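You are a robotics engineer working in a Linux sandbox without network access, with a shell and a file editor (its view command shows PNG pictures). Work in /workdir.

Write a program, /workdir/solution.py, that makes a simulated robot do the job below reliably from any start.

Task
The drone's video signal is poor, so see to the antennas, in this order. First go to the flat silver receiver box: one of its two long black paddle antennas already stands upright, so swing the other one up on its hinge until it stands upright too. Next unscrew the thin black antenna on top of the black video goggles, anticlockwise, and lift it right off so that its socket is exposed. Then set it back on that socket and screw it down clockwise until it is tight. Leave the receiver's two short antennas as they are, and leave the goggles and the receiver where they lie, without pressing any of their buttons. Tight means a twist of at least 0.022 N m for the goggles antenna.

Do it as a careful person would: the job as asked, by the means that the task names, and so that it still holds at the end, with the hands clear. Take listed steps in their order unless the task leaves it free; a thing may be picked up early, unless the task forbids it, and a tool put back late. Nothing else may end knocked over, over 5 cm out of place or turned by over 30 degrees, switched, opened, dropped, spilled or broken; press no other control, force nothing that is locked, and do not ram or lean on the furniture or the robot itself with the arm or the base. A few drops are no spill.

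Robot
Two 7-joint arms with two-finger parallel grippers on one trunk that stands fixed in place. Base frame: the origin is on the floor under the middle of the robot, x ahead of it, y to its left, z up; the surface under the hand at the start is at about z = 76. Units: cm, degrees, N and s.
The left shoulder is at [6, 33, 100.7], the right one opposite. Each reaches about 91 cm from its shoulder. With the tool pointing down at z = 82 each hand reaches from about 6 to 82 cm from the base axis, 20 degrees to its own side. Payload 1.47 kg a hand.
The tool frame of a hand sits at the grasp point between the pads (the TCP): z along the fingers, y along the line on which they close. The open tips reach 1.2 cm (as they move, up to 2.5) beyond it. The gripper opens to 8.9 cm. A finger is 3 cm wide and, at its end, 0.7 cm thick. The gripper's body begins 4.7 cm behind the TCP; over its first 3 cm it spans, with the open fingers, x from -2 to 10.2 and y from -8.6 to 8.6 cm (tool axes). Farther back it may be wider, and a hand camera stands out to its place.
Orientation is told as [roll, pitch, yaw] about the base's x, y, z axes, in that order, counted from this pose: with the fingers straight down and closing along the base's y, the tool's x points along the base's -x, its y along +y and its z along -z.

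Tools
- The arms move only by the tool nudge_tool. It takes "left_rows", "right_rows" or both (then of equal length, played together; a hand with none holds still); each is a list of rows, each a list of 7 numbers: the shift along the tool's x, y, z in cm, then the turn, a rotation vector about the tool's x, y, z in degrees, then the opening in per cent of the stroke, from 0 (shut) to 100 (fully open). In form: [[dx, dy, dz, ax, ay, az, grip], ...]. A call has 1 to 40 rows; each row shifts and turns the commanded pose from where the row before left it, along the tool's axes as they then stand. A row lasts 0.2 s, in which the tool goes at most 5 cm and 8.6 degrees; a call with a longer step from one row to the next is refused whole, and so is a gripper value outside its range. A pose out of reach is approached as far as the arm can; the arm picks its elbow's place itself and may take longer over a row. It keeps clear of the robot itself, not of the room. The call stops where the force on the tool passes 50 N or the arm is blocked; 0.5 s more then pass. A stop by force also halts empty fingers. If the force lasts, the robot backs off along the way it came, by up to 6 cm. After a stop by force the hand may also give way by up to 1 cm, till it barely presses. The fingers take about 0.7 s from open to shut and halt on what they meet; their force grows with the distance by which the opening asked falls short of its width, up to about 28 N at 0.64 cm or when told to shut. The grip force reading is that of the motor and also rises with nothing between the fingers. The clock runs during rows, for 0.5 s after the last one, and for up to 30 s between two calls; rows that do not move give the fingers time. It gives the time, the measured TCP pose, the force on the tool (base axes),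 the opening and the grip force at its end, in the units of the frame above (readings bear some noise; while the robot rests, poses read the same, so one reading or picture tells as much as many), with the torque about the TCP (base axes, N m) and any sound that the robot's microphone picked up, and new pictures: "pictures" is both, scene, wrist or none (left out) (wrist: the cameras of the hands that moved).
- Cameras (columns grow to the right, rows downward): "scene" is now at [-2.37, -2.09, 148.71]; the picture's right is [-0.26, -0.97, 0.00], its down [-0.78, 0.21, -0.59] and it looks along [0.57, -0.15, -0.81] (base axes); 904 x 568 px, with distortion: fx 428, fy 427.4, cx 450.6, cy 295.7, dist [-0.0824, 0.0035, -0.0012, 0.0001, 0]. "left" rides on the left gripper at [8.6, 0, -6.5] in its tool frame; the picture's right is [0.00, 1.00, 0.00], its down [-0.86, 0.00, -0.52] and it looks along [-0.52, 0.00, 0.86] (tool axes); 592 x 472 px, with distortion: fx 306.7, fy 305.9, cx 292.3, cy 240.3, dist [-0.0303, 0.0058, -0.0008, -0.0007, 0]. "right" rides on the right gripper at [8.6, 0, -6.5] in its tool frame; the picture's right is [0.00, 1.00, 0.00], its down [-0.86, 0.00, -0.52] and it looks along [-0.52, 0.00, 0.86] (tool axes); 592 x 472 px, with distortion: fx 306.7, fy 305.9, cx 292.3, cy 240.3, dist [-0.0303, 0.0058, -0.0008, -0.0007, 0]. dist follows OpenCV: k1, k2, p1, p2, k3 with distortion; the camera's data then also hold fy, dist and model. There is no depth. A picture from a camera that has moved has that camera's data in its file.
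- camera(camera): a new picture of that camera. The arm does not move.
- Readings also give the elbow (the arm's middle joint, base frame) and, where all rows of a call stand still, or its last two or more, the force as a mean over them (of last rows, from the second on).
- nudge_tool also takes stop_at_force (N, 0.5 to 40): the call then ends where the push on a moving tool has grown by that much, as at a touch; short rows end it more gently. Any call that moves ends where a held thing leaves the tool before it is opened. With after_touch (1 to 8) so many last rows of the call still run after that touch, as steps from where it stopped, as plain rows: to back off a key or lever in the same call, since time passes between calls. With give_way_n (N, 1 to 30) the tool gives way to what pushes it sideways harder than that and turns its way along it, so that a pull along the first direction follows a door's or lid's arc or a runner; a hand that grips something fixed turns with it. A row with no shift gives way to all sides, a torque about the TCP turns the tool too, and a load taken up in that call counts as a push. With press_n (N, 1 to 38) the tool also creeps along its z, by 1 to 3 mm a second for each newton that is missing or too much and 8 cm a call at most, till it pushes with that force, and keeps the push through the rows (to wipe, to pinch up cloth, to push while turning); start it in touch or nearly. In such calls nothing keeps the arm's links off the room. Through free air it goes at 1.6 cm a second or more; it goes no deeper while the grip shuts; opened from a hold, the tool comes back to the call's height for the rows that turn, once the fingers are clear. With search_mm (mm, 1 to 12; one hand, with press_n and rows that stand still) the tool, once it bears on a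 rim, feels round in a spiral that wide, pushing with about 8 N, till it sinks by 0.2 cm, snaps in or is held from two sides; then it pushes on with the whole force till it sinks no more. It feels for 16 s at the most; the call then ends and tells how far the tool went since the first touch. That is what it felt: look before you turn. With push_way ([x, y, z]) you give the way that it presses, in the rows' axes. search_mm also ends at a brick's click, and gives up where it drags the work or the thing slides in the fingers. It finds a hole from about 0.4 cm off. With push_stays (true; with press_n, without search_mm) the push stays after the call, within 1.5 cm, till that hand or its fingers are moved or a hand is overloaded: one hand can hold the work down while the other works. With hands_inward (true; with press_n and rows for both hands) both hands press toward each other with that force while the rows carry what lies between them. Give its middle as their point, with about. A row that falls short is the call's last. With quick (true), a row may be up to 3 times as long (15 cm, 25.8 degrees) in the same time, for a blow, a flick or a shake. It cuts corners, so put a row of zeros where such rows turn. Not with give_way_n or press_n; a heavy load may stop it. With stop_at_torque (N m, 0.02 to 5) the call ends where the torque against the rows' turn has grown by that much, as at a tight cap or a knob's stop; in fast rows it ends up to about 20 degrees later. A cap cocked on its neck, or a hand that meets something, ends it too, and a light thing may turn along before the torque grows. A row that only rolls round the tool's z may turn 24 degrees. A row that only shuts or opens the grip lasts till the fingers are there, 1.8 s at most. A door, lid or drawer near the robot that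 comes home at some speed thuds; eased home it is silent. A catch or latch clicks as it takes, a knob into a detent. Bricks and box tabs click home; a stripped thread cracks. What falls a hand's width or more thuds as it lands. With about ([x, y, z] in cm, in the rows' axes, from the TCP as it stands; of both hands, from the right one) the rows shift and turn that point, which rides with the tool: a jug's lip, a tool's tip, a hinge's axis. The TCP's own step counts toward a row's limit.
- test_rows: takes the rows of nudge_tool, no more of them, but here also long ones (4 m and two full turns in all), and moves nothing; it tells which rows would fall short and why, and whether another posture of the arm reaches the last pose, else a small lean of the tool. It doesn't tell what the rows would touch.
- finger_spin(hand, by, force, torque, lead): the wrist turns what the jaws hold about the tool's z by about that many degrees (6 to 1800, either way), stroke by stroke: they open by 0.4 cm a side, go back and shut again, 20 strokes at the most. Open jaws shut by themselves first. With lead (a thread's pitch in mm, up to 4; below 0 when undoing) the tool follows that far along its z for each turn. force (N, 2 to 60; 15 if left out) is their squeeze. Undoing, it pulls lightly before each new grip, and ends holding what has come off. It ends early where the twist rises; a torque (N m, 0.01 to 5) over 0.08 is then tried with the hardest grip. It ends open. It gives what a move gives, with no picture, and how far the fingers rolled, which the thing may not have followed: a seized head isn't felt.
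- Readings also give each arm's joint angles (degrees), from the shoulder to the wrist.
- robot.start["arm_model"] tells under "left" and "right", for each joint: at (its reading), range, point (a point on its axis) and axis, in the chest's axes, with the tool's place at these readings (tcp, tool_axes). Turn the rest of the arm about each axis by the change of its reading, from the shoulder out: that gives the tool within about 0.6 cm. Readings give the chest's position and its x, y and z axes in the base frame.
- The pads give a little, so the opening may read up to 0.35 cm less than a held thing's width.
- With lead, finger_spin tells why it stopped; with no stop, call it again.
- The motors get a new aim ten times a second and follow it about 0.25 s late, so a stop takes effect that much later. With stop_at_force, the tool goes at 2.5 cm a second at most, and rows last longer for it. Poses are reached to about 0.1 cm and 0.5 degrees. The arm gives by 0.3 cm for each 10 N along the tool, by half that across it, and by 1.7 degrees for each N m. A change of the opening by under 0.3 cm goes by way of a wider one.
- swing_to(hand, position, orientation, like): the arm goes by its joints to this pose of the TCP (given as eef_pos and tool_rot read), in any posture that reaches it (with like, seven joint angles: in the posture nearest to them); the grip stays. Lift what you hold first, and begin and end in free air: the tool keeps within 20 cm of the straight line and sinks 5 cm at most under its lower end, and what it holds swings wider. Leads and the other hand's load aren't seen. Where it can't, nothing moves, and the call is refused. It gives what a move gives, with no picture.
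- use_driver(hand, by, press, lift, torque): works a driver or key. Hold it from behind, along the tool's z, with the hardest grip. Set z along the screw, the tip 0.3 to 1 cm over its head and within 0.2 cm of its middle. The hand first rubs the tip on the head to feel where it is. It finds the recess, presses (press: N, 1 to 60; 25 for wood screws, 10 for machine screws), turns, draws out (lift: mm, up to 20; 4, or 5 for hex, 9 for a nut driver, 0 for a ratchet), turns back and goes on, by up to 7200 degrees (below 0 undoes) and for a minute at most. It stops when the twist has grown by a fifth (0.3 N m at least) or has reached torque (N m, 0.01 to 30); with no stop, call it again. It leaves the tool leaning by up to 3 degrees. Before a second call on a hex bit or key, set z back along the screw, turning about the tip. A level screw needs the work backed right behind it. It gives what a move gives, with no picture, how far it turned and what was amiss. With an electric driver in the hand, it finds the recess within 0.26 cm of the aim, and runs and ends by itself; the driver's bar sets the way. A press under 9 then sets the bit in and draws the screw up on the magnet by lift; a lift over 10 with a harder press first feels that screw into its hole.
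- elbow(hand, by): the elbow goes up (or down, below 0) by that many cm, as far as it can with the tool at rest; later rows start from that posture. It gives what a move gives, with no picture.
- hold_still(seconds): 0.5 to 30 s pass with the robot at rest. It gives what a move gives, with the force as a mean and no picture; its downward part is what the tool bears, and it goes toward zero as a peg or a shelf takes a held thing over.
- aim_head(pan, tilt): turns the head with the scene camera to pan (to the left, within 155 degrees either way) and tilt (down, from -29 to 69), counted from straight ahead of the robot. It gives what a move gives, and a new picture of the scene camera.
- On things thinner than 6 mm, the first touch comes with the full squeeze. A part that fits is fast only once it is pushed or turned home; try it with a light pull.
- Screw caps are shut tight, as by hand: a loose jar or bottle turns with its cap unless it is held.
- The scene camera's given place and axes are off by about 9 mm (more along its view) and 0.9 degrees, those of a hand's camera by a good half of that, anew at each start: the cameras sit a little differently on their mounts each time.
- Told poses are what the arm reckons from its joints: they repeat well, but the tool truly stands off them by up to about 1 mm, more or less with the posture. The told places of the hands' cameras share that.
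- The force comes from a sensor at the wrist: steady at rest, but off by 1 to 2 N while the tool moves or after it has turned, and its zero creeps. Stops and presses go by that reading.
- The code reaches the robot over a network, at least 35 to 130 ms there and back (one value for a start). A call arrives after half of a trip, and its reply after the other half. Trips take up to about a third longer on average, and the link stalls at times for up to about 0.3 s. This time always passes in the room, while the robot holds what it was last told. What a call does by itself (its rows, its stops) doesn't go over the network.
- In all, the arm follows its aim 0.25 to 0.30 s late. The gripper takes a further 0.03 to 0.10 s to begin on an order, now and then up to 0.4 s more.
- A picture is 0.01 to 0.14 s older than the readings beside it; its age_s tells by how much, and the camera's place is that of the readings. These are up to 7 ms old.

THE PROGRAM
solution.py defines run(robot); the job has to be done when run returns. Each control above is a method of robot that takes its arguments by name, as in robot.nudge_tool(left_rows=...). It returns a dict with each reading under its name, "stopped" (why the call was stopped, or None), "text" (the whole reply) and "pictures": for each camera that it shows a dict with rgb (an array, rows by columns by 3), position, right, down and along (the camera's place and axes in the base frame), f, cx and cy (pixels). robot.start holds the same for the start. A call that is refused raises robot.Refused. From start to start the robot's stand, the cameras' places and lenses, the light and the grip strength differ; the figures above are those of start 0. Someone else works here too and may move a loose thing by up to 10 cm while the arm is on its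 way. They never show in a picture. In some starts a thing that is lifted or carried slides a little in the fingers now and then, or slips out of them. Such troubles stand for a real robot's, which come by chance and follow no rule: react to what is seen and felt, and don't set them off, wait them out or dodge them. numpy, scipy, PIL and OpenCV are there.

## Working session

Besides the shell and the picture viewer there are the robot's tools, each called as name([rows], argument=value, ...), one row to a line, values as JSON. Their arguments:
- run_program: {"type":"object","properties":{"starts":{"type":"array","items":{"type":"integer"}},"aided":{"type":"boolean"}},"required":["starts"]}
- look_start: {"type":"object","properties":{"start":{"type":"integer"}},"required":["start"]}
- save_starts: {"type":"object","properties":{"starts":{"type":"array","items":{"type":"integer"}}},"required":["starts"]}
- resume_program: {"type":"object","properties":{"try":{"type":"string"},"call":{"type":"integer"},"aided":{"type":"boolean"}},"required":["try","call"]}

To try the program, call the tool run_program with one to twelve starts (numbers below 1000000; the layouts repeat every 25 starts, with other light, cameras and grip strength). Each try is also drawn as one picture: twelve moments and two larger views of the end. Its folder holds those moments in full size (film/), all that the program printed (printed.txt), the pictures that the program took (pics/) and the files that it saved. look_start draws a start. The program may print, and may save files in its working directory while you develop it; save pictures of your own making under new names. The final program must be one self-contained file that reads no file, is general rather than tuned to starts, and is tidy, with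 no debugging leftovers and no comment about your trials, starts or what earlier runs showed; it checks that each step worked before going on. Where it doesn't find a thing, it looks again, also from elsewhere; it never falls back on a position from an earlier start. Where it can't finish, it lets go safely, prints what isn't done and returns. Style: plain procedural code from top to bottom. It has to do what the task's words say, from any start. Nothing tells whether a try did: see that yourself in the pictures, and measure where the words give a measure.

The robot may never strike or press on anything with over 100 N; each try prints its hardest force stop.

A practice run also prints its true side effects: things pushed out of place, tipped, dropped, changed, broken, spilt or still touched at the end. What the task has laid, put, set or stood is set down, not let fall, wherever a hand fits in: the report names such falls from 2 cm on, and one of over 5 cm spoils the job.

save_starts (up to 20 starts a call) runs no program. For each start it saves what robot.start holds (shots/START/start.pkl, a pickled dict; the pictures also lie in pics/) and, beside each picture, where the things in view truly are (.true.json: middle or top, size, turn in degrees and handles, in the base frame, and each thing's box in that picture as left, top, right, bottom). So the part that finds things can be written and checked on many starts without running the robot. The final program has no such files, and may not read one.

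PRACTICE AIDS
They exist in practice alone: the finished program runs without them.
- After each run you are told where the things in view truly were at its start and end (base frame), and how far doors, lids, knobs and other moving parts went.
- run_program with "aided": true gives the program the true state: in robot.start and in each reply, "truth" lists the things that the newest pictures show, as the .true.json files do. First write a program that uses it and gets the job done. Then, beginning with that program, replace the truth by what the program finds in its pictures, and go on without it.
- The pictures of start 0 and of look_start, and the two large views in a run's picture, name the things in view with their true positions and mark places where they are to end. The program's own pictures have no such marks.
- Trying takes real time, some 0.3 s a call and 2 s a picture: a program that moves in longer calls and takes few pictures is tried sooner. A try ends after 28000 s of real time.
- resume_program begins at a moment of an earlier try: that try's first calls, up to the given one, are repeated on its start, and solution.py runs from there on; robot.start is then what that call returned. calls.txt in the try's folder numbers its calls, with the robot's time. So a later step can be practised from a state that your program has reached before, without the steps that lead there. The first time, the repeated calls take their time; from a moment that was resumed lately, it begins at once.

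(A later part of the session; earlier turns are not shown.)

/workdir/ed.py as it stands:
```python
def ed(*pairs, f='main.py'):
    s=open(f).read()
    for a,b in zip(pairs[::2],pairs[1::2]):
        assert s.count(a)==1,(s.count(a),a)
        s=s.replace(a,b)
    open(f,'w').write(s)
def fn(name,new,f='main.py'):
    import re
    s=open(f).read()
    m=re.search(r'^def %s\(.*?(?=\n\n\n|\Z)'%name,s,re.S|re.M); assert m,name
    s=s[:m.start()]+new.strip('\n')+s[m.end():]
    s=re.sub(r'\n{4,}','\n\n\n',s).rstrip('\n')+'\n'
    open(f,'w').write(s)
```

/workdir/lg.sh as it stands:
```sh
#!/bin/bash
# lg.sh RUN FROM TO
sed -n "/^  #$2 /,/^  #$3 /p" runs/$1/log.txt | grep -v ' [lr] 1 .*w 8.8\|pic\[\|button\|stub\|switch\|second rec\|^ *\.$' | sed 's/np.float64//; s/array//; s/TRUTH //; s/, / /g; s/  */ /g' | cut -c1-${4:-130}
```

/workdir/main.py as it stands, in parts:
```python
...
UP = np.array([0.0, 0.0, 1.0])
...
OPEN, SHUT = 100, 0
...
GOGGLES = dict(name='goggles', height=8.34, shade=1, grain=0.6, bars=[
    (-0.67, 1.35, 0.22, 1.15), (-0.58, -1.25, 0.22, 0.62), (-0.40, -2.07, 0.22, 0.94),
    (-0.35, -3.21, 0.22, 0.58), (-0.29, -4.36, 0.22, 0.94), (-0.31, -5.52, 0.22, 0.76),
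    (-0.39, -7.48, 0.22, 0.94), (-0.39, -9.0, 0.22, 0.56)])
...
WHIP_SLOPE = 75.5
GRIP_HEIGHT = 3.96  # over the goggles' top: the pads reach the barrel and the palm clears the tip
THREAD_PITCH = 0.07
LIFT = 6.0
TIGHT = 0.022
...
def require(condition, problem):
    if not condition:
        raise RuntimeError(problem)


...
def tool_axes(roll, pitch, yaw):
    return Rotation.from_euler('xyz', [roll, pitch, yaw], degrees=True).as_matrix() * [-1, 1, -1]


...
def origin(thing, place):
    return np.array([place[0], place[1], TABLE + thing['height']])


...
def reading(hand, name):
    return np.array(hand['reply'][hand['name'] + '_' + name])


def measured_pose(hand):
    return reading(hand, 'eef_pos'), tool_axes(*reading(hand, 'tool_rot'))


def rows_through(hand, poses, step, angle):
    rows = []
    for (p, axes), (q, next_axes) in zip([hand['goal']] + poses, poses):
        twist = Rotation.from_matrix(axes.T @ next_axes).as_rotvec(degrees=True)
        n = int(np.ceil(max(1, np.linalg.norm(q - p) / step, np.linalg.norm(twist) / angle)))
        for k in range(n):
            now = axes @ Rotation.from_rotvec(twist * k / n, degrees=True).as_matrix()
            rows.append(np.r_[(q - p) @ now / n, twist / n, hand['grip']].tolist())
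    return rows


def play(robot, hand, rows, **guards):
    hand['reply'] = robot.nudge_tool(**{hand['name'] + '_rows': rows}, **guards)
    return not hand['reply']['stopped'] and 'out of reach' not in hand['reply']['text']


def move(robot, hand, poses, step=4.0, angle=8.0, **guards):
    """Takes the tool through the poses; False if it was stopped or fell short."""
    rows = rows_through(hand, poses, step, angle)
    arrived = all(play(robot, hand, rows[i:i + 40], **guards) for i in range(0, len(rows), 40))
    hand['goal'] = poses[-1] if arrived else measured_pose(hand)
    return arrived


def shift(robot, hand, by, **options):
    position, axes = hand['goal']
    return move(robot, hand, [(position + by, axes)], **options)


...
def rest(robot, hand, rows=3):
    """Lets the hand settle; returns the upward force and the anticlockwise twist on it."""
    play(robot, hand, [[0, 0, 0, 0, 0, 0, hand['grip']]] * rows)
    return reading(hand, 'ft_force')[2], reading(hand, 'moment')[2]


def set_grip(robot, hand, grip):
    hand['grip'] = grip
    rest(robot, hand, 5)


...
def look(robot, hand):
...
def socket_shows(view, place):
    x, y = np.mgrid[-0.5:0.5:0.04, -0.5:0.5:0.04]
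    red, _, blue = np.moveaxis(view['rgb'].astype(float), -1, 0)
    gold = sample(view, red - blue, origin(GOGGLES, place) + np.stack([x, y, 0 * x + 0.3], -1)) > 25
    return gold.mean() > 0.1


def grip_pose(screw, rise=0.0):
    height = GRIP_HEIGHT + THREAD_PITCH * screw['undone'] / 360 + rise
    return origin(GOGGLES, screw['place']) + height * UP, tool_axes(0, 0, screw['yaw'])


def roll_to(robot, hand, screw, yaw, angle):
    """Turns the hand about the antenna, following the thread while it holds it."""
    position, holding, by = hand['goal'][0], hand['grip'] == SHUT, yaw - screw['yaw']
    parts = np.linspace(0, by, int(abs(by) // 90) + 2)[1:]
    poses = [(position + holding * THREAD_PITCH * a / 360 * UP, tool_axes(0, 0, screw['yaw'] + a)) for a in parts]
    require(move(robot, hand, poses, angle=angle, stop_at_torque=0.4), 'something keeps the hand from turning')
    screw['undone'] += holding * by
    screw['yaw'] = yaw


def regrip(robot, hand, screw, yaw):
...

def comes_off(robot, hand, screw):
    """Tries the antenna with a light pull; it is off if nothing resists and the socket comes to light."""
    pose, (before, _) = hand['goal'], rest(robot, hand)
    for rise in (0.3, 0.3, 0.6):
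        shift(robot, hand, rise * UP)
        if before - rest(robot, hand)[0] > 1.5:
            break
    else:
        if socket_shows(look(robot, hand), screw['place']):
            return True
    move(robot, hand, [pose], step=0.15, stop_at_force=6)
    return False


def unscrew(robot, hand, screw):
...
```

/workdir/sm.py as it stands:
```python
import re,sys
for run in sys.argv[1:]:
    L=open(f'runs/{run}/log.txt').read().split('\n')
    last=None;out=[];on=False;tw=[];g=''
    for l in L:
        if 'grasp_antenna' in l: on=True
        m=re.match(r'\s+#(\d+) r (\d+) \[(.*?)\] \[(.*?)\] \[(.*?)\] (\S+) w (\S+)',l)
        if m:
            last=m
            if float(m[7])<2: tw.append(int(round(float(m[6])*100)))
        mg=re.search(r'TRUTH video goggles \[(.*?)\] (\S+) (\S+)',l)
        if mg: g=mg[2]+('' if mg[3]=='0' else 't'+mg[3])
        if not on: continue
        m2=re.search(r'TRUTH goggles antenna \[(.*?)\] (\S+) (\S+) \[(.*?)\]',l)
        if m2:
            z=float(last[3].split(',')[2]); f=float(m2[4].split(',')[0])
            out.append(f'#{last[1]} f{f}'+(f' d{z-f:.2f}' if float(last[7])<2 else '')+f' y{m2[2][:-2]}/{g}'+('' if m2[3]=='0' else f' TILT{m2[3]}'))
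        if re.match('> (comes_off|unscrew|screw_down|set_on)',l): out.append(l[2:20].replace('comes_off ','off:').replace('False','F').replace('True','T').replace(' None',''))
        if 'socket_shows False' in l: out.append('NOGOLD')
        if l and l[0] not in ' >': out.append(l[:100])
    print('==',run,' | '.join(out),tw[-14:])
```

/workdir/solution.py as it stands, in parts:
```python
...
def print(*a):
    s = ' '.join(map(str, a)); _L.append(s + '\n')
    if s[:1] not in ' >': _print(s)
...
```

```bash
cd /workdir && ./lg.sh 016_start17 116 150 92 | cut -c1-92 | awk 'NR<14 || NR>28'; ./lg.sh 016_start17 330 348 92
```

```text
 #116 r 1 [54.25 -26.73 94.28] [0.0 0.0 -30.1] [1.9 -2.7 -1.1] -0.1 w 1.08 
 goggles antenna [54.7 -27.0 94.6] -133.0 0 [90.7 98.5]
> climb (([ 54.19 -26.79 9.13]) (0.9365788235204701))
> socket_shows True
 #118 r 10 [54.24 -26.78 89.75] [0.0 0.0 -30.1] [2.0 -2.4 -0.9] -0.09 w 1.08 
 #119 r 20 [54.25 -26.77 88.32] [0.0 0.0 -30.1] [-0.3 -0.1 -2.1] 0.0 w 1.08 stopped in row 1
> set_on_socket None
 #120 r 3 [54.34 -26.75 88.49] [0.1 0.0 -30.1] [-0.1 0.2 -0.4] -0.01 w 1.08 
 #121 r 2 [54.3 -26.85 88.46] [0.1 0.0 -39.7] [0.0 0.2 0.0] 0.01 w 1.08 
 #122 r 3 [54.3 -26.82 88.45] [0.2 0.1 -50.0] [-0.2 0.3 0.1] 0.02 w 1.08 
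 #123 r 2 [54.31 -26.85 88.45] [0.2 0.1 -60.0] [-0.1 0.5 0.1] 0.01 w 1.08 
 #124 r 3 [54.32 -26.84 88.43] [0.2 0.1 -69.8] [-0.3 0.0 0.0] 0.01 w 1.08 
 #125 r 2 [54.32 -26.82 88.42] [0.2 0.1 -79.8] [-0.1 0.4 0.1] 0.01 w 1.08 
 #141 r 3 [54.29 -26.81 88.41] [-0.2 -0.1 130.5] [0.3 0.0 -1.2] 0.0 w 1.08 
 #142 r 1 [54.28 -26.83 88.61] [-0.3 -0.1 130.4] [-0.4 -0.3 -2.9] 0.0 w 1.08 
 #143 r 3 [54.31 -26.81 88.63] [-0.3 0.0 130.5] [-0.2 -0.3 -3.0] 0.01 w 1.08 
 #144 r 2 [54.32 -26.77 88.54] [-0.2 0.0 130.5] [0.5 0.8 -0.5] 0.0 w 1.08 
> comes_off False
 #145 r 5 [54.23 -26.82 88.45] [-0.2 0.0 130.1] [0.2 0.0 0.0] 0.0 w 8.88 
 #146 r 12 [54.25 -26.82 88.43] [-0.1 -0.1 -49.5] [1.0 -1.8 -0.7] -0.05 w 8.88 
 video goggles [48.7 -32.0 80.3] -81.0 0 [75.8 84.8]
 goggles antenna [54.0 -26.2 88.6] 26.0 0 [84.6 92.5]
> climb (([ 54.35 -26.76 8.78]) (0.9462562527864846))
 #150 r 5 [54.38 -26.83 88.53] [-0.1 -0.1 -49.6] [1.6 -1.7 -0.7] -0.07 w 1.08 
 #330 r 2 [54.44 -26.91 88.54] [-0.2 0.1 165.6] [0.4 0.0 0.0] 0.02 w 1.08 
 #331 r 3 [54.43 -26.92 88.56] [-0.2 0.1 163.5] [0.0 0.1 0.0] 0.01 w 1.08 
 #332 r 3 [54.43 -26.92 88.56] [-0.2 0.1 161.3] [0.5 -0.1 0.1] 0.01 w 1.08 
 #333 r 3 [54.47 -26.89 88.52] [-0.2 0.0 159.4] [0.6 0.1 0.1] 0.03 w 1.08 
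 #334 r 3 [54.41 -26.9 88.54] [-0.1 -0.1 157.3] [0.1 -0.3 -0.2] 0.01 w 1.08 
 #335 r 3 [54.44 -26.91 88.53] [-0.1 -0.1 155.3] [0.1 -0.1 0.2] 0.03 w 1.08 
 #336 r 3 [54.45 -26.9 88.52] [-0.1 -0.1 153.6] [0.6 -0.1 0.1] 0.03 w 1.08 
 #337 r 3 [54.42 -26.91 88.55] [-0.2 -0.1 151.2] [0.0 -0.4 -0.1] 0.03 w 1.08 
 #338 r 3 [54.46 -26.91 88.53] [-0.2 0.0 149.6] [0.6 -0.2 0.0] 0.04 w 1.08 
 #339 r 2 [54.38 -26.9 88.57] [-0.3 0.1 147.4] [0.7 0.0 -0.2] 0.03 w 1.08 
 #340 r 3 [54.46 -26.87 88.56] [-0.2 0.1 145.3] [-0.1 -0.2 0.3] -0.01 w 1.08 
 #341 r 3 [54.44 -26.86 88.61] [-0.1 -0.2 143.6] [0.8 -0.1 -0.3] 0.03 w 1.08 
 #342 r 3 [54.44 -26.92 88.56] [0.1 -0.2 141.4] [0.5 -0.7 0.1] 0.08 w 1.08 
 #343 r 3 [54.44 -26.88 88.53] [0.0 0.0 139.3] [-0.2 -0.5 -0.2] 0.01 w 1.08 
 #344 r 3 [54.47 -26.9 88.62] [-0.2 0.1 137.5] [-0.2 -0.1 0.1] 0.03 w 1.08 
 #345 r 3 [54.42 -26.92 88.61] [0.0 -0.1 135.5] [0.4 -0.4 0.1] 0.05 w 1.08 
 #346 r 5 [54.45 -26.88 88.55] [-0.1 -0.1 135.2] [0.2 0.1 -0.1] 0.0 w 8.88 
 #347 r 3 [54.45 -26.87 88.56] [-0.1 -0.1 135.2] [0.2 0.1 0.0] -0.01 w 8.88 
 #348 r 3 [54.45 -26.88 88.56] [-0.1 -0.1 135.2] [0.3 0.0 0.1] 0.0 w 8.88 
```

```bash
cd /workdir && cat > exp2.py <<'EOF'


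def run(robot):
    hand = dict(name='right', side=-1, reply=robot.start, grip=SHUT, mount={})
    hand['goal'] = measured_pose(hand)
    def truth():
        T = {t['name']: t for t in robot.camera(camera='right')['truth']}
        a, g = T['goggles antenna'], T['video goggles']
        return f"ant y{a['yaw']} f{a['foot_top_z']} gog {g['centre'][:2]} {g['yaw']}"
    for press, n in ((3, 26), (8, 6)):
        for i in range(n):
            play(robot, hand, [[0, 0, 0, 0, 0, 1, 0]] * (2 if i < 10 and press == 3 else 1), press_n=press)
            r = hand['reply']
            extra = [l for l in r['text'].split('\n') if l and not l.startswith(('left', 'right', 'chest', 'clock', 'head'))]
            print(r['clock'], reading(hand, 'tool_rot')[2], reading(hand, 'eef_pos')[2], reading(hand, 'ft_force')[2], reading(hand, 'moment')[2], r['stopped'] or '', extra if i in (0, n - 1) or 'crack' in r['text'] else '')
        print(truth(), rest(robot, hand), reading(hand, 'eef_pos')[2])
    set_grip(robot, hand, OPEN)
    print(rest(robot, hand), reading(hand, 'eef_pos')[2], truth())
EOF
cat main.py exp2.py > solution.py
```

```text
(no output)
```

resume_program(try="runs/016_start17", call=328, aided=true)

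```text
start 17: the program ran to its end; ended at 486 s after 39 calls; force stops 0; side effects: none; picture: runs/017_start17/film.png
truly, at the start (base frame, cm): first receiver paddle antenna middle [63.6, 26.1, 78.7], turned to 13.7 degrees (shut 14.0, open 90.0); video goggles middle [48.1, -32.3, 80.3], turned -79.0 degrees; goggles antenna middle [54.1, -26.6, 88.5], turned -79.0 degrees; goggles search button middle [53.4, -25.5, 84.3], slid to -0.0 (shut 0.0, open 0.1); goggles power button middle [54.1, -28.8, 84.2], slid to -0.0 (shut 0.0, open 0.1); goggles channel up button middle [54.4, -30.0, 84.2], slid to -0.0 (shut 0.0, open 0.1); goggles band up button middle [54.7, -31.1, 84.2], slid to -0.0 (shut 0.0, open 0.1); goggles menu button middle [54.9, -32.2, 84.2], slid to -0.0 (shut 0.0, open 0.1); front right motor middle [68.7, -27.3, 97.0], turned to -0.0 degrees (shut 0.0, open 360.0); goggles band down button middle [55.3, -34.2, 84.2], slid to -0.0 (shut 0.0, open 0.1); first goggles side strap middle [34.6, -26.2, 77.7], its own corners [[40.1, -25.1, 79.5], [38.8, -25.2, 81.6], [30.7, -31.9, 76.3], [33.1, -31.9, 76.3]], 59% lying open; camera power button middle [68.1, -7.7, 90.6], slid to -0.0 (shut 0.0, open 0.1); goggles top strap middle [37.6, -34.0, 80.2], its own corners [[39.8, -34.6, 84.3], [39.7, -32.2, 84.3], [34.7, -33.6, 76.3], [35.2, -35.9, 76.3]], 61% lying open; goggles channel down button middle [55.6, -35.7, 84.2], slid to -0.0 (shut 0.0, open 0.1); camera record button middle [65.9, -2.3, 90.6], slid to -0.0 (shut 0.0, open 0.1); action camera middle [68.1, -4.3, 90.1], turned -90.0 degrees
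truly, at the end (base frame, cm): first receiver paddle antenna middle [61.5, 19.7, 83.7], turned to 88.9 degrees (shut 14.0, open 90.0); video goggles middle [48.2, -31.5, 80.3], turned -88.0 degrees; goggles antenna middle [54.9, -27.3, 88.5], turned -141.0 degrees; goggles search button middle [54.5, -25.6, 84.3], slid to -0.0 (shut 0.0, open 0.1); goggles power button middle [54.7, -29.0, 84.2], slid to -0.0 (shut 0.0, open 0.1); goggles channel up button middle [54.8, -30.2, 84.2], slid to -0.0 (shut 0.0, open 0.1); goggles band up button middle [54.9, -31.4, 84.2], slid to -0.0 (shut 0.0, open 0.1); goggles menu button middle [54.9, -32.5, 84.2], slid to -0.0 (shut 0.0, open 0.1); goggles band down button middle [55.0, -34.5, 84.2], slid to -0.0 (shut 0.0, open 0.1); goggles channel down button middle [55.1, -36.0, 84.2], slid to -0.0 (shut 0.0, open 0.1); transmitter power button middle [68.2, -23.3, 81.7], slid to -0.0 (shut 0.0, open 0.1); front right motor middle [68.7, -27.3, 97.0], turned to -0.0 degrees (shut 0.0, open 360.0); goggles top strap middle [38.2, -32.4, 80.2], its own corners [[39.7, -32.6, 84.3], [40.0, -30.2, 84.3], [35.3, -32.5, 76.3], [36.2, -34.7, 76.3]], 58% lying open; radio transmitter middle [71.0, -22.1, 78.6], turned -107.0 degrees; first goggles side strap middle [35.2, -25.8, 77.8], its own corners [[41.4, -23.2, 79.5], [40.1, -23.1, 81.6], [31.0, -31.6, 76.3], [33.4, -31.2, 76.3]], 58% lying open; yaw gimbal middle [75.1, -17.3, 81.2], turned to 0.0 degrees (shut 0.0, open 25.0)
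truly, parts that move: first receiver paddle antenna turns from 14 (shut) to 90 (open) degrees: 13.7 at the start, 13.7 to 88.9 on the way, 88.9 at the end; goggles search button slides from 0 (shut) to 1 (open) mm: -0 at the start, -0 to -0 on the way, -0 at the end; goggles power button slides from 0 (shut) to 1 (open) mm: -0 at the start, -0 to -0 on the way, -0 at the end; goggles channel up button slides from 0 (shut) to 1 (open) mm: -0 at the start, -0 to -0 on the way, -0 at the end; goggles band up button slides from 0 (shut) to 1 (open) mm: -0 at the start, -0 to -0 on the way, -0 at the end; goggles menu button slides from 0 (shut) to 1 (open) mm: -0 at the start, -0 to -0 on the way, -0 at the end; front right motor turns from 0 (shut) to 360 (open) degrees: -0 at the start, -0 to -0 on the way, -0 at the end; goggles band down button slides from 0 (shut) to 1 (open) mm: -0 at the start, -0 to -0 on the way, -0 at the end
451.6 167.3 88.5 3.6 0.01  []
452.6 165.4 88.5 3.8 0.02  
453.6 163.4 88.5 4.2 0.02  
454.6 161.4 88.5 2.5 0.01  
455.7 159.2 88.5 4.4 0.01  
456.7 157.3 88.5 2.6 0.03  
457.7 155.5 88.5 3.2 0.02  
458.7 153.6 88.49 2.6 0.03  
459.8 151.5 88.49 2.3 0.02  
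460.8 149.6 88.49 2.7 0.02  
461.6 148.5 88.49 2.8 0.02  
462.4 147.6 88.49 3.0 0.04  
463.2 146.7 88.49 2.9 0.06  
464.1 145.6 88.49 3.1 0.1  
464.9 144.7 88.49 3.1 0.08  
465.7 143.8 88.49 2.9 0.1  
466.5 142.3 88.5 2.6 0.09  
467.4 141.5 88.5 2.8 0.09  
468.2 140.6 88.49 4.5 0.12  
469.1 139.7 88.51 2.6 0.09  
469.9 138.7 88.51 3.2 0.08  
470.7 137.5 88.51 3.3 0.08  
471.5 136.7 88.51 3.2 0.11  
472.3 135.5 88.51 3.1 0.08  
473.2 134.7 88.5 3.2 0.1  
474.0 133.7 88.5 3.0 0.1  []
ant y-141.0 f[84.5, 92.4] gog [48.3, -31.6] -87.0 (np.float64(3.2), np.float64(0.09)) 88.5
476.1 132.4 88.5 6.3 0.11  []
477.0 131.7 88.5 7.4 0.11  
477.8 130.9 88.5 7.7 0.11  
478.6 129.6 88.5 7.3 0.09  
479.5 128.8 88.5 7.9 0.14  
480.3 127.6 88.5 7.6 0.16  []
ant y-141.0 f[84.5, 92.4] gog [48.3, -31.5] -88.0 (np.float64(7.6), np.float64(0.14)) 88.5
(np.float64(-0.1), np.float64(-0.02)) 88.46 ant y-141.0 f[84.5, 92.4] gog [48.2, -31.5] -88.0
```

```bash
cd /workdir && cat > e2.py <<'EOF'
from ed import *
fn('grip_pose','''
def grip_pose(screw, rise=0.0):
    return origin(GOGGLES, screw['place']) + (GRIP_HEIGHT + rise) * UP, tool_axes(0, 0, screw['yaw'])
''')
fn('roll_to','''
def roll_to(robot, hand, screw, yaw, angle):
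    """Turns the hand about the antenna; gripping, it bears down to follow the thread and steady the goggles."""
    position, holding, by = hand['goal'][0], hand['grip'] == SHUT, yaw - screw['yaw']
    poses = [(position, tool_axes(0, 0, a)) for a in np.linspace(screw['yaw'], yaw, int(abs(by) // 90) + 2)[1:]]
    press = dict(press_n=3) if holding else {}
    require(move(robot, hand, poses, angle=angle, stop_at_torque=0.4, **press), 'the hand is kept from turning')
    hand['goal'] = np.r_[position[:2], reading(hand, 'eef_pos')[2]], poses[-1][1]
    screw.update(yaw=yaw, undone=screw['undone'] + holding * by)
''')
fn('comes_off','''
def comes_off(robot, hand, screw):
    """Tries the antenna with a light pull; it is off if nothing resists and the socket comes to light."""
    pose = hand['goal']
    for rise in (0.4, 0.3, 0.6):
        shift(robot, hand, rise * UP, stop_at_force=15)
        if rest(robot, hand)[0] < -1.5:
            break
    else:
        if socket_shows(look(robot, hand), screw['place']):
            return True
    move(robot, hand, [pose], step=0.15, stop_at_force=10)
    return False
''')
ed("THREAD_PITCH = 0.07\n","","GRIP_HEIGHT = 3.96","GRIP_HEIGHT = 4.0",
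   "np.linalg.norm(twist) / angle)))","np.linalg.norm(twist) / angle) - 1e-6))")
EOF
python3 e2.py && python3 -c "import main" && cat main.py dev.py > solution.py; ./lg.sh 016_start21 124 134 100
```

```text
 #124 r 3 [58.51 -26.45 89.47] [0.0 -0.3 -30.1] [1.6 0.8 0.3] 0.04 w 1.08 
 #125 r 1 [58.51 -26.45 89.47] [0.0 -0.3 -30.1] [2.0 0.8 0.2] 0.04 w 1.08 
 video goggles [53.3 -32.0 80.3] -76.0 0 [75.8 84.8]
 goggles antenna [58.9 -26.7 89.8] -134.0 0 [85.8 93.7]
> socket_shows True
> comes_off True
 #127 r 10 [58.5 -26.48 94.24] [-0.1 0.0 -30.1] [1.9 1.0 0.1] 0.05 w 1.08 
> unscrew 489.0
 #128 r 1 [58.5 -26.48 94.28] [-0.1 0.0 -30.1] [1.6 0.7 0.2] 0.06 w 1.08 
 goggles antenna [59.0 -26.8 94.2] -136.0 4 [90.1 98.2]
> climb (([ 58.51 -26.45 13.54]) (0.9629422776780321))
> socket_shows True
 #130 r 10 [58.46 -26.45 89.74] [-0.1 0.0 -30.1] [1.7 0.9 0.6] 0.04 w 1.08 
 #131 r 20 [58.46 -26.38 88.64] [0.0 -0.1 -30.1] [-0.2 0.2 0.0] 0.0 w 1.08 stopped in row 15 (right 
> set_on_socket None
 #132 r 3 [58.46 -26.38 88.64] [0.0 0.0 -30.1] [-0.3 -0.1 0.0] 0.01 w 1.08 
 #133 r 2 [58.49 -26.43 88.64] [0.0 0.2 -39.8] [-0.4 0.3 0.0] 0.01 w 1.08 
 #134 r 3 [58.41 -26.43 88.63] [0.1 0.1 -49.9] [-0.4 0.6 -0.2] -0.02 w 1.08 
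```

run_program(starts=[15,17,22,23], aided=true)

```text
start 15: the program ran to its end; ended at 476 s after 338 calls; force stops 0; side effects: none; picture: runs/018_start15/film.png
truly, at the start (base frame, cm): first receiver paddle antenna middle [68.6, 26.1, 78.7], turned to 13.7 degrees (shut 14.0, open 90.0); video goggles middle [53.1, -32.3, 80.3], turned -79.0 degrees; goggles antenna middle [59.1, -26.6, 88.5], turned -79.0 degrees; goggles search button middle [58.4, -25.5, 84.3], slid to -0.0 (shut 0.0, open 0.1); first goggles side strap middle [39.6, -26.2, 77.7], its own corners [[45.1, -25.1, 79.5], [43.8, -25.2, 81.6], [35.7, -31.9, 76.3], [38.1, -31.9, 76.3]], 59% lying open; goggles top strap middle [42.6, -34.0, 80.2], its own corners [[44.8, -34.6, 84.3], [44.7, -32.2, 84.3], [39.7, -33.6, 76.3], [40.2, -35.9, 76.3]], 61% lying open; goggles band down button middle [60.3, -34.2, 84.2], slid to -0.0 (shut 0.0, open 0.1); camera record button middle [70.9, -2.3, 90.6], slid to -0.0 (shut 0.0, open 0.1); camera power button middle [73.1, -7.7, 90.6], slid to -0.0 (shut 0.0, open 0.1); goggles channel down button middle [60.6, -35.7, 84.2], slid to -0.0 (shut 0.0, open 0.1); action camera middle [73.1, -4.3, 90.1], turned -90.0 degrees; goggles head pad middle [37.7, -34.9, 76.3], turned -87.0 degrees; transmitter power button middle [73.2, -23.3, 81.7], slid to -0.0 (shut 0.0, open 0.1); transmitter bind button middle [73.6, -22.0, 81.7], slid to -0.0 (shut 0.0, open 0.1); transmitter beeper button middle [74.0, -20.7, 81.7], slid to -0.0 (shut 0.0, open 0.1); transmitter calibrate button middle [74.4, -19.3, 81.7], slid to -0.0 (shut 0.0, open 0.1)
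truly, at the end (base frame, cm): first receiver paddle antenna middle [66.4, 19.7, 83.7], turned to 89.0 degrees (shut 14.0, open 90.0); video goggles middle [52.6, -32.5, 80.3], turned -77.0 degrees; goggles antenna middle [58.2, -27.2, 88.5], turned -144.0 degrees; goggles top strap middle [42.6, -34.2, 80.0], its own corners [[44.4, -35.1, 84.3], [44.2, -32.7, 84.3], [39.7, -33.6, 76.3], [40.2, -35.9, 76.3]], 55% lying open; first goggles side strap middle [39.3, -26.3, 77.6], its own corners [[44.3, -25.6, 79.5], [43.0, -25.7, 81.6], [35.7, -31.9, 76.3], [38.1, -31.9, 76.3]], 68% lying open; goggles search button middle [57.5, -25.5, 84.3], slid to -0.0 (shut 0.0, open 0.1); goggles head pad middle [37.7, -34.9, 76.3], turned -87.0 degrees; second goggles side strap middle [42.4, -42.3, 77.3], its own corners [[47.0, -43.1, 81.5], [48.3, -42.1, 79.8], [38.5, -37.7, 76.3], [36.2, -38.2, 76.3]], 76% lying open; front right motor middle [73.7, -27.3, 97.0], turned to -0.0 degrees (shut 0.0, open 360.0); front left motor middle [73.7, 18.7, 97.0], turned to -0.0 degrees (shut 0.0, open 360.0); first receiver stub antenna middle [61.8, 21.4, 77.2], turned to -0.0 degrees (shut 0.0, open 90.0); second receiver paddle antenna middle [67.7, 16.5, 83.9], turned to 90.0 degrees (shut 13.0, open 90.0); video receiver middle [60.9, 15.3, 77.0], turned -68.0 degrees; transmitter power button middle [73.2, -23.3, 81.7], slid to -0.0 (shut 0.0, open 0.1); transmitter bind button middle [73.6, -22.0, 81.7], slid to -0.0 (shut 0.0, open 0.1)
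truly, parts that move: first receiver paddle antenna turns from 14 (shut) to 90 (open) degrees: 13.7 at the start, 13.7 to 89 on the way, 89 at the end; goggles search button slides from 0 (shut) to 1 (open) mm: -0 at the start, -0 to -0 on the way, -0 at the end; goggles band down button slides from 0 (shut) to 1 (open) mm: -0 at the start, -0 to -0 on the way, -0 at the end; camera record button slides from 0 (shut) to 1 (open) mm: -0 at the start, -0 to -0 on the way, -0 at the end; camera power button slides from 0 (shut) to 1 (open) mm: -0 at the start, -0 to -0 on the way, -0 at the end; goggles channel down button slides from 0 (shut) to 1 (open) mm: -0 at the start, -0 to -0 on the way, -0 at the end; transmitter power button slides from 0 (shut) to 1 (open) mm: -0 at the start, -0 to -0 on the way, -0 at the end; transmitter bind button slides from 0 (shut) to 1 (open) mm: -0 at the start, -0 to -0 on the way, -0 at the end
The antenna is tight at 0.051 N m.

start 17: the program ran to its end; ended at 343 s after 250 calls; force stops 0; side effects: none; picture: runs/018_start17/film.png
truly, at the start (base frame, cm): first receiver paddle antenna middle [63.6, 26.1, 78.7], turned to 13.7 degrees (shut 14.0, open 90.0); video goggles middle [48.1, -32.3, 80.3], turned -79.0 degrees; goggles antenna middle [54.1, -26.6, 88.5], turned -79.0 degrees; goggles search button middle [53.4, -25.5, 84.3], slid to -0.0 (shut 0.0, open 0.1); goggles power button middle [54.1, -28.8, 84.2], slid to -0.0 (shut 0.0, open 0.1); goggles channel up button middle [54.4, -30.0, 84.2], slid to -0.0 (shut 0.0, open 0.1); goggles band up button middle [54.7, -31.1, 84.2], slid to -0.0 (shut 0.0, open 0.1); goggles menu button middle [54.9, -32.2, 84.2], slid to -0.0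 (shut 0.0, open 0.1); front right motor middle [68.7, -27.3, 97.0], turned to -0.0 degrees (shut 0.0, open 360.0); goggles band down button middle [55.3, -34.2, 84.2], slid to -0.0 (shut 0.0, open 0.1); first goggles side strap middle [34.6, -26.2, 77.7], its own corners [[40.1, -25.1, 79.5], [38.8, -25.2, 81.6], [30.7, -31.9, 76.3], [33.1, -31.9, 76.3]], 59% lying open; camera power button middle [68.1, -7.7, 90.6], slid to -0.0 (shut 0.0, open 0.1); goggles top strap middle [37.6, -34.0, 80.2], its own corners [[39.8, -34.6, 84.3], [39.7, -32.2, 84.3], [34.7, -33.6, 76.3], [35.2, -35.9, 76.3]], 61% lying open; goggles channel down button middle [55.6, -35.7, 84.2], slid to -0.0 (shut 0.0, open 0.1); camera record button middle [65.9, -2.3, 90.6], slid to -0.0 (shut 0.0, open 0.1); action camera middle [68.1, -4.3, 90.1], turned -90.0 degrees
truly, at the end (base frame, cm): first receiver paddle antenna middle [61.4, 19.8, 83.7], turned to 89.6 degrees (shut 14.0, open 90.0); video goggles middle [48.1, -32.0, 80.3], turned -75.0 degrees; goggles antenna middle [52.7, -25.8, 88.5], turned 46.0 degrees; goggles top strap middle [37.6, -34.1, 80.2], its own corners [[40.0, -34.9, 84.3], [39.8, -32.5, 84.3], [34.7, -33.6, 76.3], [35.2, -35.9, 76.3]], 60% lying open; goggles search button middle [52.9, -24.9, 84.3], slid to -0.0 (shut 0.0, open 0.1); goggles power button middle [53.9, -28.2, 84.2], slid to -0.0 (shut 0.0, open 0.1); first goggles side strap middle [34.4, -26.3, 77.7], its own corners [[39.7, -25.4, 79.5], [38.4, -25.5, 81.6], [30.7, -31.9, 76.3], [33.1, -31.9, 76.3]], 64% lying open; goggles head pad middle [32.7, -34.9, 76.3], turned -87.0 degrees; front right motor middle [68.7, -27.3, 97.0], turned to -0.0 degrees (shut 0.0, open 360.0); second goggles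 side strap middle [37.7, -42.0, 77.4], its own corners [[42.9, -42.9, 81.5], [44.2, -41.8, 79.8], [33.5, -37.7, 76.3], [31.2, -38.2, 76.3]], 75% lying open; front left motor middle [68.7, 18.7, 97.0], turned to -0.0 degrees (shut 0.0, open 360.0); second receiver paddle antenna middle [62.7, 16.7, 83.9], turned to 90.0 degrees (shut 13.0, open 90.0); first receiver stub antenna middle [56.8, 21.5, 77.2], turned to -0.0 degrees (shut 0.0, open 90.0); video receiver middle [56.0, 15.4, 77.0], turned -67.0 degrees; transmitter power button middle [68.2, -23.3, 81.7], slid to -0.0 (shut 0.0, open 0.1); transmitter bind button middle [68.6, -22.0, 81.7], slid to -0.0 (shut 0.0, open 0.1)
truly, parts that move: first receiver paddle antenna turns from 14 (shut) to 90 (open) degrees: 13.7 at the start, 13.7 to 89.6 on the way, 89.6 at the end; goggles search button slides from 0 (shut) to 1 (open) mm: -0 at the start, -0 to -0 on the way, -0 at the end; goggles power button slides from 0 (shut) to 1 (open) mm: -0 at the start, -0 to -0 on the way, -0 at the end; goggles channel up button slides from 0 (shut) to 1 (open) mm: -0 at the start, -0 to -0 on the way, -0 at the end; goggles band up button slides from 0 (shut) to 1 (open) mm: -0 at the start, -0 to -0 on the way, -0 at the end; goggles menu button slides from 0 (shut) to 1 (open) mm: -0 at the start, -0 to -0 on the way, -0 at the end; front right motor turns from 0 (shut) to 360 (open) degrees: -0 at the start, -0 to -0 on the way, -0 at the end; goggles band down button slides from 0 (shut) to 1 (open) mm: -0 at the start, -0 to -0 on the way, -0 at the end
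The antenna is tight at 0.056 N m.

start 22: the program ran to its end; ended at 341 s after 242 calls; force stops 0; side effects: none; picture: runs/018_start22/film.png
truly, at the start (base frame, cm): first receiver paddle antenna middle [63.6, 31.1, 78.7], turned to 13.7 degrees (shut 14.0, open 90.0); video goggles middle [48.1, -27.3, 80.3], turned -79.0 degrees; goggles antenna middle [54.1, -21.6, 88.5], turned -79.0 degrees; goggles search button middle [53.4, -20.5, 84.3], slid to -0.0 (shut 0.0, open 0.1); goggles power button middle [54.1, -23.8, 84.2], slid to -0.0 (shut 0.0, open 0.1); goggles channel up button middle [54.4, -25.0, 84.2], slid to -0.0 (shut 0.0, open 0.1); camera power button middle [68.1, -2.7, 90.6], slid to -0.0 (shut 0.0, open 0.1); camera record button middle [65.9, 2.7, 90.6], slid to -0.0 (shut 0.0, open 0.1); goggles band up button middle [54.7, -26.1, 84.2], slid to -0.0 (shut 0.0, open 0.1); front right motor middle [68.7, -22.3, 97.0], turned to -0.0 degrees (shut 0.0, open 360.0); goggles menu button middle [54.9, -27.2, 84.2], slid to -0.0 (shut 0.0, open 0.1); action camera middle [68.1, 0.7, 90.1], turned -90.0 degrees; front left motor middle [68.7, 23.7, 97.0], turned to -0.0 degrees (shut 0.0, open 360.0); goggles band down button middle [55.3, -29.2, 84.2], slid to -0.0 (shut 0.0, open 0.1); first goggles side strap middle [34.6, -21.2, 77.7], its own corners [[40.1, -20.1, 79.5], [38.8, -20.2, 81.6], [30.7, -26.9, 76.3], [33.1, -26.9, 76.3]], 59% lying open; goggles channel down button middle [55.6, -30.7, 84.2], slid to -0.0 (shut 0.0, open 0.1)
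truly, at the end (base frame, cm): first receiver paddle antenna middle [61.4, 24.8, 83.7], turned to 89.2 degrees (shut 14.0, open 90.0); video goggles middle [48.3, -27.1, 80.3], turned -81.0 degrees; goggles antenna middle [53.5, -21.4, 88.5], turned 45.0 degrees; goggles top strap middle [37.8, -28.6, 80.2], its own corners [[40.0, -29.1, 84.3], [40.0, -26.7, 84.3], [34.8, -28.3, 76.3], [35.4, -30.6, 76.3]], 60% lying open; goggles menu button middle [55.1, -27.3, 84.2], slid to -0.0 (shut 0.0, open 0.1); goggles band up button middle [54.9, -26.1, 84.2], slid to -0.0 (shut 0.0, open 0.1); goggles channel up button middle [54.7, -25.0, 84.2], slid to -0.0 (shut 0.0, open 0.1); goggles power button middle [54.5, -23.9, 84.2], slid to -0.0 (shut 0.0, open 0.1); goggles search button middle [53.8, -20.5, 84.3], slid to -0.0 (shut 0.0, open 0.1); second goggles side strap middle [37.8, -37.0, 77.4], its own corners [[42.0, -37.3, 81.5], [43.4, -36.3, 79.8], [33.9, -32.5, 76.3], [31.6, -33.1, 76.3]], 75% lying open; first goggles side strap middle [34.8, -21.1, 77.7], its own corners [[40.6, -19.6, 79.5], [39.3, -19.6, 81.6], [30.7, -26.8, 76.3], [33.1, -26.8, 76.3]], 61% lying open; goggles head pad middle [32.9, -29.7, 76.4], turned -84.0 degrees; front left motor middle [68.7, 23.7, 97.0], turned to -0.0 degrees (shut 0.0, open 360.0); front right motor middle [68.7, -22.3, 97.0], turned to -0.0 degrees (shut 0.0, open 360.0); second receiver paddle antenna middle [62.7, 21.6, 83.9], turned to 90.0 degrees (shut 13.0, open 90.0); first receiver stub antenna middle [56.7, 26.5, 77.2], turned to -0.0 degrees (shut 0.0, open 90.0)
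truly, parts that move: first receiver paddle antenna turns from 14 (shut) to 90 (open) degrees: 13.7 at the start, 13.7 to 89.2 on the way, 89.2 at the end; goggles search button slides from 0 (shut) to 1 (open) mm: -0 at the start, -0 to -0 on the way, -0 at the end; goggles power button slides from 0 (shut) to 1 (open) mm: -0 at the start, -0 to -0 on the way, -0 at the end; goggles channel up button slides from 0 (shut) to 1 (open) mm: -0 at the start, -0 to -0 on the way, -0 at the end; camera power button slides from 0 (shut) to 1 (open) mm: -0 at the start, -0 to -0 on the way, -0 at the end; camera record button slides from 0 (shut) to 1 (open) mm: -0 at the start, -0 to -0 on the way, -0 at the end; goggles band up button slides from 0 (shut) to 1 (open) mm: -0 at the start, -0 to -0 on the way, -0 at the end; front right motor turns from 0 (shut) to 360 (open) degrees: -0 at the start, -0 to -0 on the way, -0 at the end
The antenna is tight at 0.057 N m.

start 23: the program ran to its end; ended at 330 s after 242 calls; force stops 0; side effects: none; picture: runs/018_start23/film.png
truly, at the start (base frame, cm): first receiver paddle antenna middle [63.6, 26.1, 78.7], turned to 13.7 degrees (shut 14.0, open 90.0); video goggles middle [48.1, -32.3, 80.3], turned -79.0 degrees; goggles antenna middle [54.1, -26.6, 88.5], turned -79.0 degrees; goggles search button middle [53.4, -25.5, 84.3], slid to -0.0 (shut 0.0, open 0.1); goggles power button middle [54.1, -28.8, 84.2], slid to -0.0 (shut 0.0, open 0.1); goggles channel up button middle [54.4, -30.0, 84.2], slid to -0.0 (shut 0.0, open 0.1); goggles band up button middle [54.7, -31.1, 84.2], slid to -0.0 (shut 0.0, open 0.1); front left motor middle [68.7, 18.7, 97.0], turned to -0.0 degrees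 (shut 0.0, open 360.0); second receiver paddle antenna middle [62.7, 17.0, 83.9], turned to 90.0 degrees (shut 13.0, open 90.0); goggles menu button middle [54.9, -32.2, 84.2], slid to -0.0 (shut 0.0, open 0.1); first receiver stub antenna middle [56.7, 21.8, 77.2], turned to -0.0 degrees (shut 0.0, open 90.0); first goggles side strap middle [34.6, -26.2, 77.7], its own corners [[40.1, -25.1, 79.5], [38.8, -25.2, 81.6], [30.7, -31.9, 76.3], [33.1, -31.9, 76.3]], 59% lying open; video receiver middle [56.0, 15.6, 77.0], turned -66.0 degrees; goggles band down button middle [55.3, -34.2, 84.2], slid to -0.0 (shut 0.0, open 0.1); goggles top strap middle [37.6, -34.0, 80.2], its own corners [[39.8, -34.6, 84.3], [39.7, -32.2, 84.3], [34.7, -33.6, 76.3], [35.2, -35.9, 76.3]], 61% lying open; receiver power switch middle [52.9, 10.0, 77.1], slid to 0.0 (shut 0.0, open 0.7)
truly, at the end (base frame, cm): first receiver paddle antenna middle [61.4, 19.7, 83.7], turned to 89.4 degrees (shut 14.0, open 90.0); video goggles middle [48.1, -31.9, 80.3], turned -75.0 degrees; goggles antenna middle [52.7, -25.7, 88.5], turned 46.0 degrees; goggles top strap middle [37.6, -34.1, 80.2], its own corners [[40.0, -34.8, 84.3], [39.7, -32.4, 84.3], [34.7, -33.6, 76.3], [35.2, -35.9, 76.3]], 62% lying open; goggles search button middle [52.9, -24.7, 84.3], slid to -0.0 (shut 0.0, open 0.1); goggles power button middle [53.9, -28.0, 84.2], slid to -0.0 (shut 0.0, open 0.1); goggles channel up button middle [54.2, -29.2, 84.2], slid to -0.0 (shut 0.0, open 0.1); goggles band up button middle [54.6, -30.3, 84.2], slid to -0.0 (shut 0.0, open 0.1); first goggles side strap middle [34.4, -26.2, 77.7], its own corners [[39.7, -25.3, 79.5], [38.4, -25.4, 81.6], [30.7, -31.9, 76.3], [33.1, -31.9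, 76.3]], 64% lying open; goggles head pad middle [32.7, -34.9, 76.3], turned -87.0 degrees; front right motor middle [68.7, -27.3, 97.0], turned to -0.0 degrees (shut 0.0, open 360.0); second goggles side strap middle [37.6, -41.9, 77.4], its own corners [[42.8, -42.7, 81.5], [44.1, -41.6, 79.8], [33.5, -37.7, 76.3], [31.2, -38.2, 76.3]], 75% lying open; front left motor middle [68.7, 18.7, 97.0], turned to -0.0 degrees (shut 0.0, open 360.0); second receiver paddle antenna middle [62.7, 16.6, 83.9], turned to 90.0 degrees (shut 13.0, open 90.0); first receiver stub antenna middle [56.8, 21.5, 77.2], turned to -0.0 degrees (shut 0.0, open 90.0); video receiver middle [55.9, 15.3, 77.0], turned -67.0 degrees
truly, parts that move: first receiver paddle antenna turns from 14 (shut) to 90 (open) degrees: 13.7 at the start, 13.7 to 89.4 on the way, 89.4 at the end; goggles search button slides from 0 (shut) to 1 (open) mm: -0 at the start, -0 to -0 on the way, -0 at the end; goggles power button slides from 0 (shut) to 1 (open) mm: -0 at the start, -0 to -0 on the way, -0 at the end; goggles channel up button slides from 0 (shut) to 1 (open) mm: -0 at the start, -0 to -0 on the way, -0 at the end; goggles band up button slides from 0 (shut) to 1 (open) mm: -0 at the start, -0 to -0 on the way, -0 at the end; front left motor turns from 0 (shut) to 360 (open) degrees: -0 at the start, -0 to -0 on the way, -0 at the end; second receiver paddle antenna turns from 13 (shut) to 90 (open) degrees: 90 at the start, 90 to 90 on the way, 90 at the end; goggles menu button slides from 0 (shut) to 1 (open) mm: -0 at the start, -0 to -0 on the way, -0 at the end
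The antenna is tight at 0.053 N m.
```

```bash
cd /workdir && python3 sm.py 018_start{15,17,22,23}; ./lg.sh 018_start15 114 142 100
```

```text
== 018_start15 off:F | #90 f84.6 y48/-78.0 | off:F | #100 f84.6 y-133/-78.0 | off:F | #110 f84.6 y46/-78.0 | #121 f85.8 d3.61 y-134/-78.0 | off:T | unscrew 488.0 | #124 f90.5 d3.62 y-134/-78.0 | set_on_socket | off:F | #154 f84.6 y25/-78.0 | screw_down F | off:F | #171 f84.6 y45/-78.0 | off:F | #181 f84.6 y-136/-78.0 | #192 f85.8 d3.68 y45/-77.0 | off:T | unscrew 222.0 | #195 f90.4 d3.72 y45/-77.0 | set_on_socket | off:F | #225 f84.6 y-155/-77.0 | off:F | #259 f84.6 y20/-77.0 | The antenna is tight at 0.051 N m. | screw_down T [0, 0, 1, 2, 1, 1, 0, 1, 2, 2, 2, 3, 7, 9]
== 018_start17 off:F | #78 f84.6 y49/-78.0 | off:F | #88 f84.6 y-132/-78.0 | off:F | #98 f84.6 y47/-76.0 | #109 f85.8 d3.75 y-133/-75.0 | off:T | unscrew 488.0 | #112 f90.5 d3.72 y-133/-75.0 | set_on_socket | off:F | #150 f84.6 y26/-76.0 | off:F | #177 f84.6 y-154/-75.0 | The antenna is tight at 0.056 N m. | screw_down T [2, 3, 2, 2, 3, 4, 3, 4, 4, 4, 2, 4, 9, 9]
== 018_start22 off:F | #78 f84.6 y49/-79.0 | off:F | #88 f84.6 y-132/-79.0 | off:F | #98 f84.6 y47/-80.0 | #109 f85.8 d3.69 y-133/-80.0 | off:T | unscrew 489.0 | #112 f90.5 d3.69 y-133/-80.0 | set_on_socket | off:F | #142 f84.6 y26/-80.0 | off:F | #169 f84.6 y-154/-80.0 | The antenna is tight at 0.057 N m. | screw_down T [0, 0, 1, 1, 2, 1, 2, 2, 2, 2, 2, 3, 3, 11]
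== 018_start23 off:F | #78 f84.6 y49/-78.0 | off:F | #88 f84.6 y-132/-76.0 | off:F | #98 f84.6 y47/-76.0 | #109 f85.8 d3.70 y-133/-75.0 | off:T | unscrew 488.0 | #112 f90.5 d3.66 y-133/-75.0 | set_on_socket | off:F | #142 f84.6 y26/-76.0 | off:F | #169 f84.6 y-154/-75.0 | The antenna is tight at 0.053 N m. | screw_down T [1, 1, 2, 1, 2, 1, 2, 3, 4, 3, 4, 3, 4, 10]
 #114 r 24 [58.41 -26.69 88.3] [0.0 -0.1 -29.8] [0.4 -0.4 3.8] 0.0 w 1.08 
 #115 r 1 [58.32 -26.68 88.56] [0.0 -0.1 -29.8] [0.0 -0.1 -0.1] -0.01 w 1.08 
 #116 r 3 [58.35 -26.67 88.58] [0.0 -0.1 -29.9] [0.0 0.0 -0.2] 0.0 w 1.08 
 #117 r 1 [58.36 -26.69 88.87] [0.1 -0.1 -29.9] [0.3 0.2 0.0] 0.0 w 1.08 
 #118 r 3 [58.35 -26.7 88.84] [0.0 -0.1 -29.9] [0.0 0.3 0.1] 0.01 w 1.08 
 #119 r 1 [58.33 -26.71 89.45] [0.0 -0.1 -29.9] [-0.2 -0.2 0.2] 0.0 w 1.08 
 #120 r 3 [58.33 -26.71 89.41] [0.0 -0.1 -29.9] [-0.1 0.1 0.0] -0.01 w 1.08 
 #121 r 1 [58.34 -26.71 89.41] [0.0 -0.1 -29.9] [-0.3 0.1 0.1] 0.0 w 1.08 
 video goggles [53.0 -32.2 80.3] -78.0 0 [75.8 84.8]
 goggles antenna [58.7 -27.0 89.7] -134.0 0 [85.8 93.6]
> socket_shows True
> comes_off True
 #123 r 10 [58.35 -26.68 94.17] [0.0 -0.1 -29.8] [-0.4 0.0 0.0] 0.0 w 1.08 
> unscrew 488.0
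 #124 r 1 [58.35 -26.68 94.12] [0.0 -0.1 -29.8] [0.0 0.0 0.0] 0.0 w 1.08 
 goggles antenna [58.7 -27.0 94.4] -134.0 0 [90.5 98.3]
> climb (([ 58.25 -26.7 11.71]) (0.9569583351184752))
> socket_shows True
 #126 r 10 [58.17 -26.84 89.67] [0.0 -0.1 -29.9] [0.0 0.0 -0.1] 0.0 w 1.08 
 #127 r 20 [58.24 -26.76 88.31] [0.0 -0.1 -29.8] [0.0 0.2 0.7] 0.01 w 1.08 stopped in row 17 (right 
> set_on_socket None
 #128 r 3 [58.24 -26.76 88.31] [0.0 -0.1 -29.8] [0.0 0.1 0.5] 0.01 w 1.08 
 #129 r 3 [58.23 -26.77 88.31] [0.0 -0.1 -40.0] [-1.8 -0.4 4.0] 0.01 w 1.08 
 #130 r 2 [58.23 -26.77 88.3] [-0.1 0.0 -50.3] [-1.3 -0.4 3.9] 0.0 w 1.08 
 #131 r 2 [58.23 -26.78 88.3] [-0.1 -0.1 -60.2] [-0.3 -0.4 2.6] 0.0 w 1.08 
 #132 r 2 [58.22 -26.78 88.3] [-0.1 -0.1 -70.2] [-0.2 -0.1 2.5] 0.0 w 1.08 
 #133 r 2 [58.21 -26.79 88.3] [-0.1 0.0 -80.3] [-0.4 -0.5 2.3] 0.0 w 1.08 
 #134 r 2 [58.2 -26.79 88.3] [-0.1 0.0 -90.2] [-0.5 -0.7 2.2] -0.01 w 1.08 
 #135 r 2 [58.19 -26.79 88.3] [-0.1 0.0 -100.2] [-0.5 -0.1 2.1] -0.01 w 1.08 
 #136 r 2 [58.15 -26.76 88.27] [-0.1 0.0 -110.0] [-0.4 -0.8 2.4] -0.02 w 1.08 
 #137 r 2 [58.15 -26.76 88.27] [-0.1 0.0 -120.3] [-0.2 -0.2 2.0] -0.01 w 1.08 
 #138 r 2 [58.14 -26.76 88.27] [-0.1 0.0 -130.3] [-1.4 -0.7 3.6] -0.02 w 1.08 
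 #139 r 2 [58.13 -26.75 88.27] [-0.1 0.1 -140.3] [-1.0 -1.1 3.8] -0.02 w 1.08 
 #140 r 2 [58.13 -26.75 88.27] [-0.1 0.1 -150.2] [-0.2 -0.6 1.7] -0.02 w 1.08 
 #141 r 2 [58.12 -26.73 88.26] [-0.1 0.1 -160.1] [-1.1 -0.7 3.6] -0.02 w 1.08 
 #142 r 2 [58.12 -26.73 88.26] [-0.2 0.1 -170.1] [-1.1 -0.6 3.5] -0.03 w 1.08 
```

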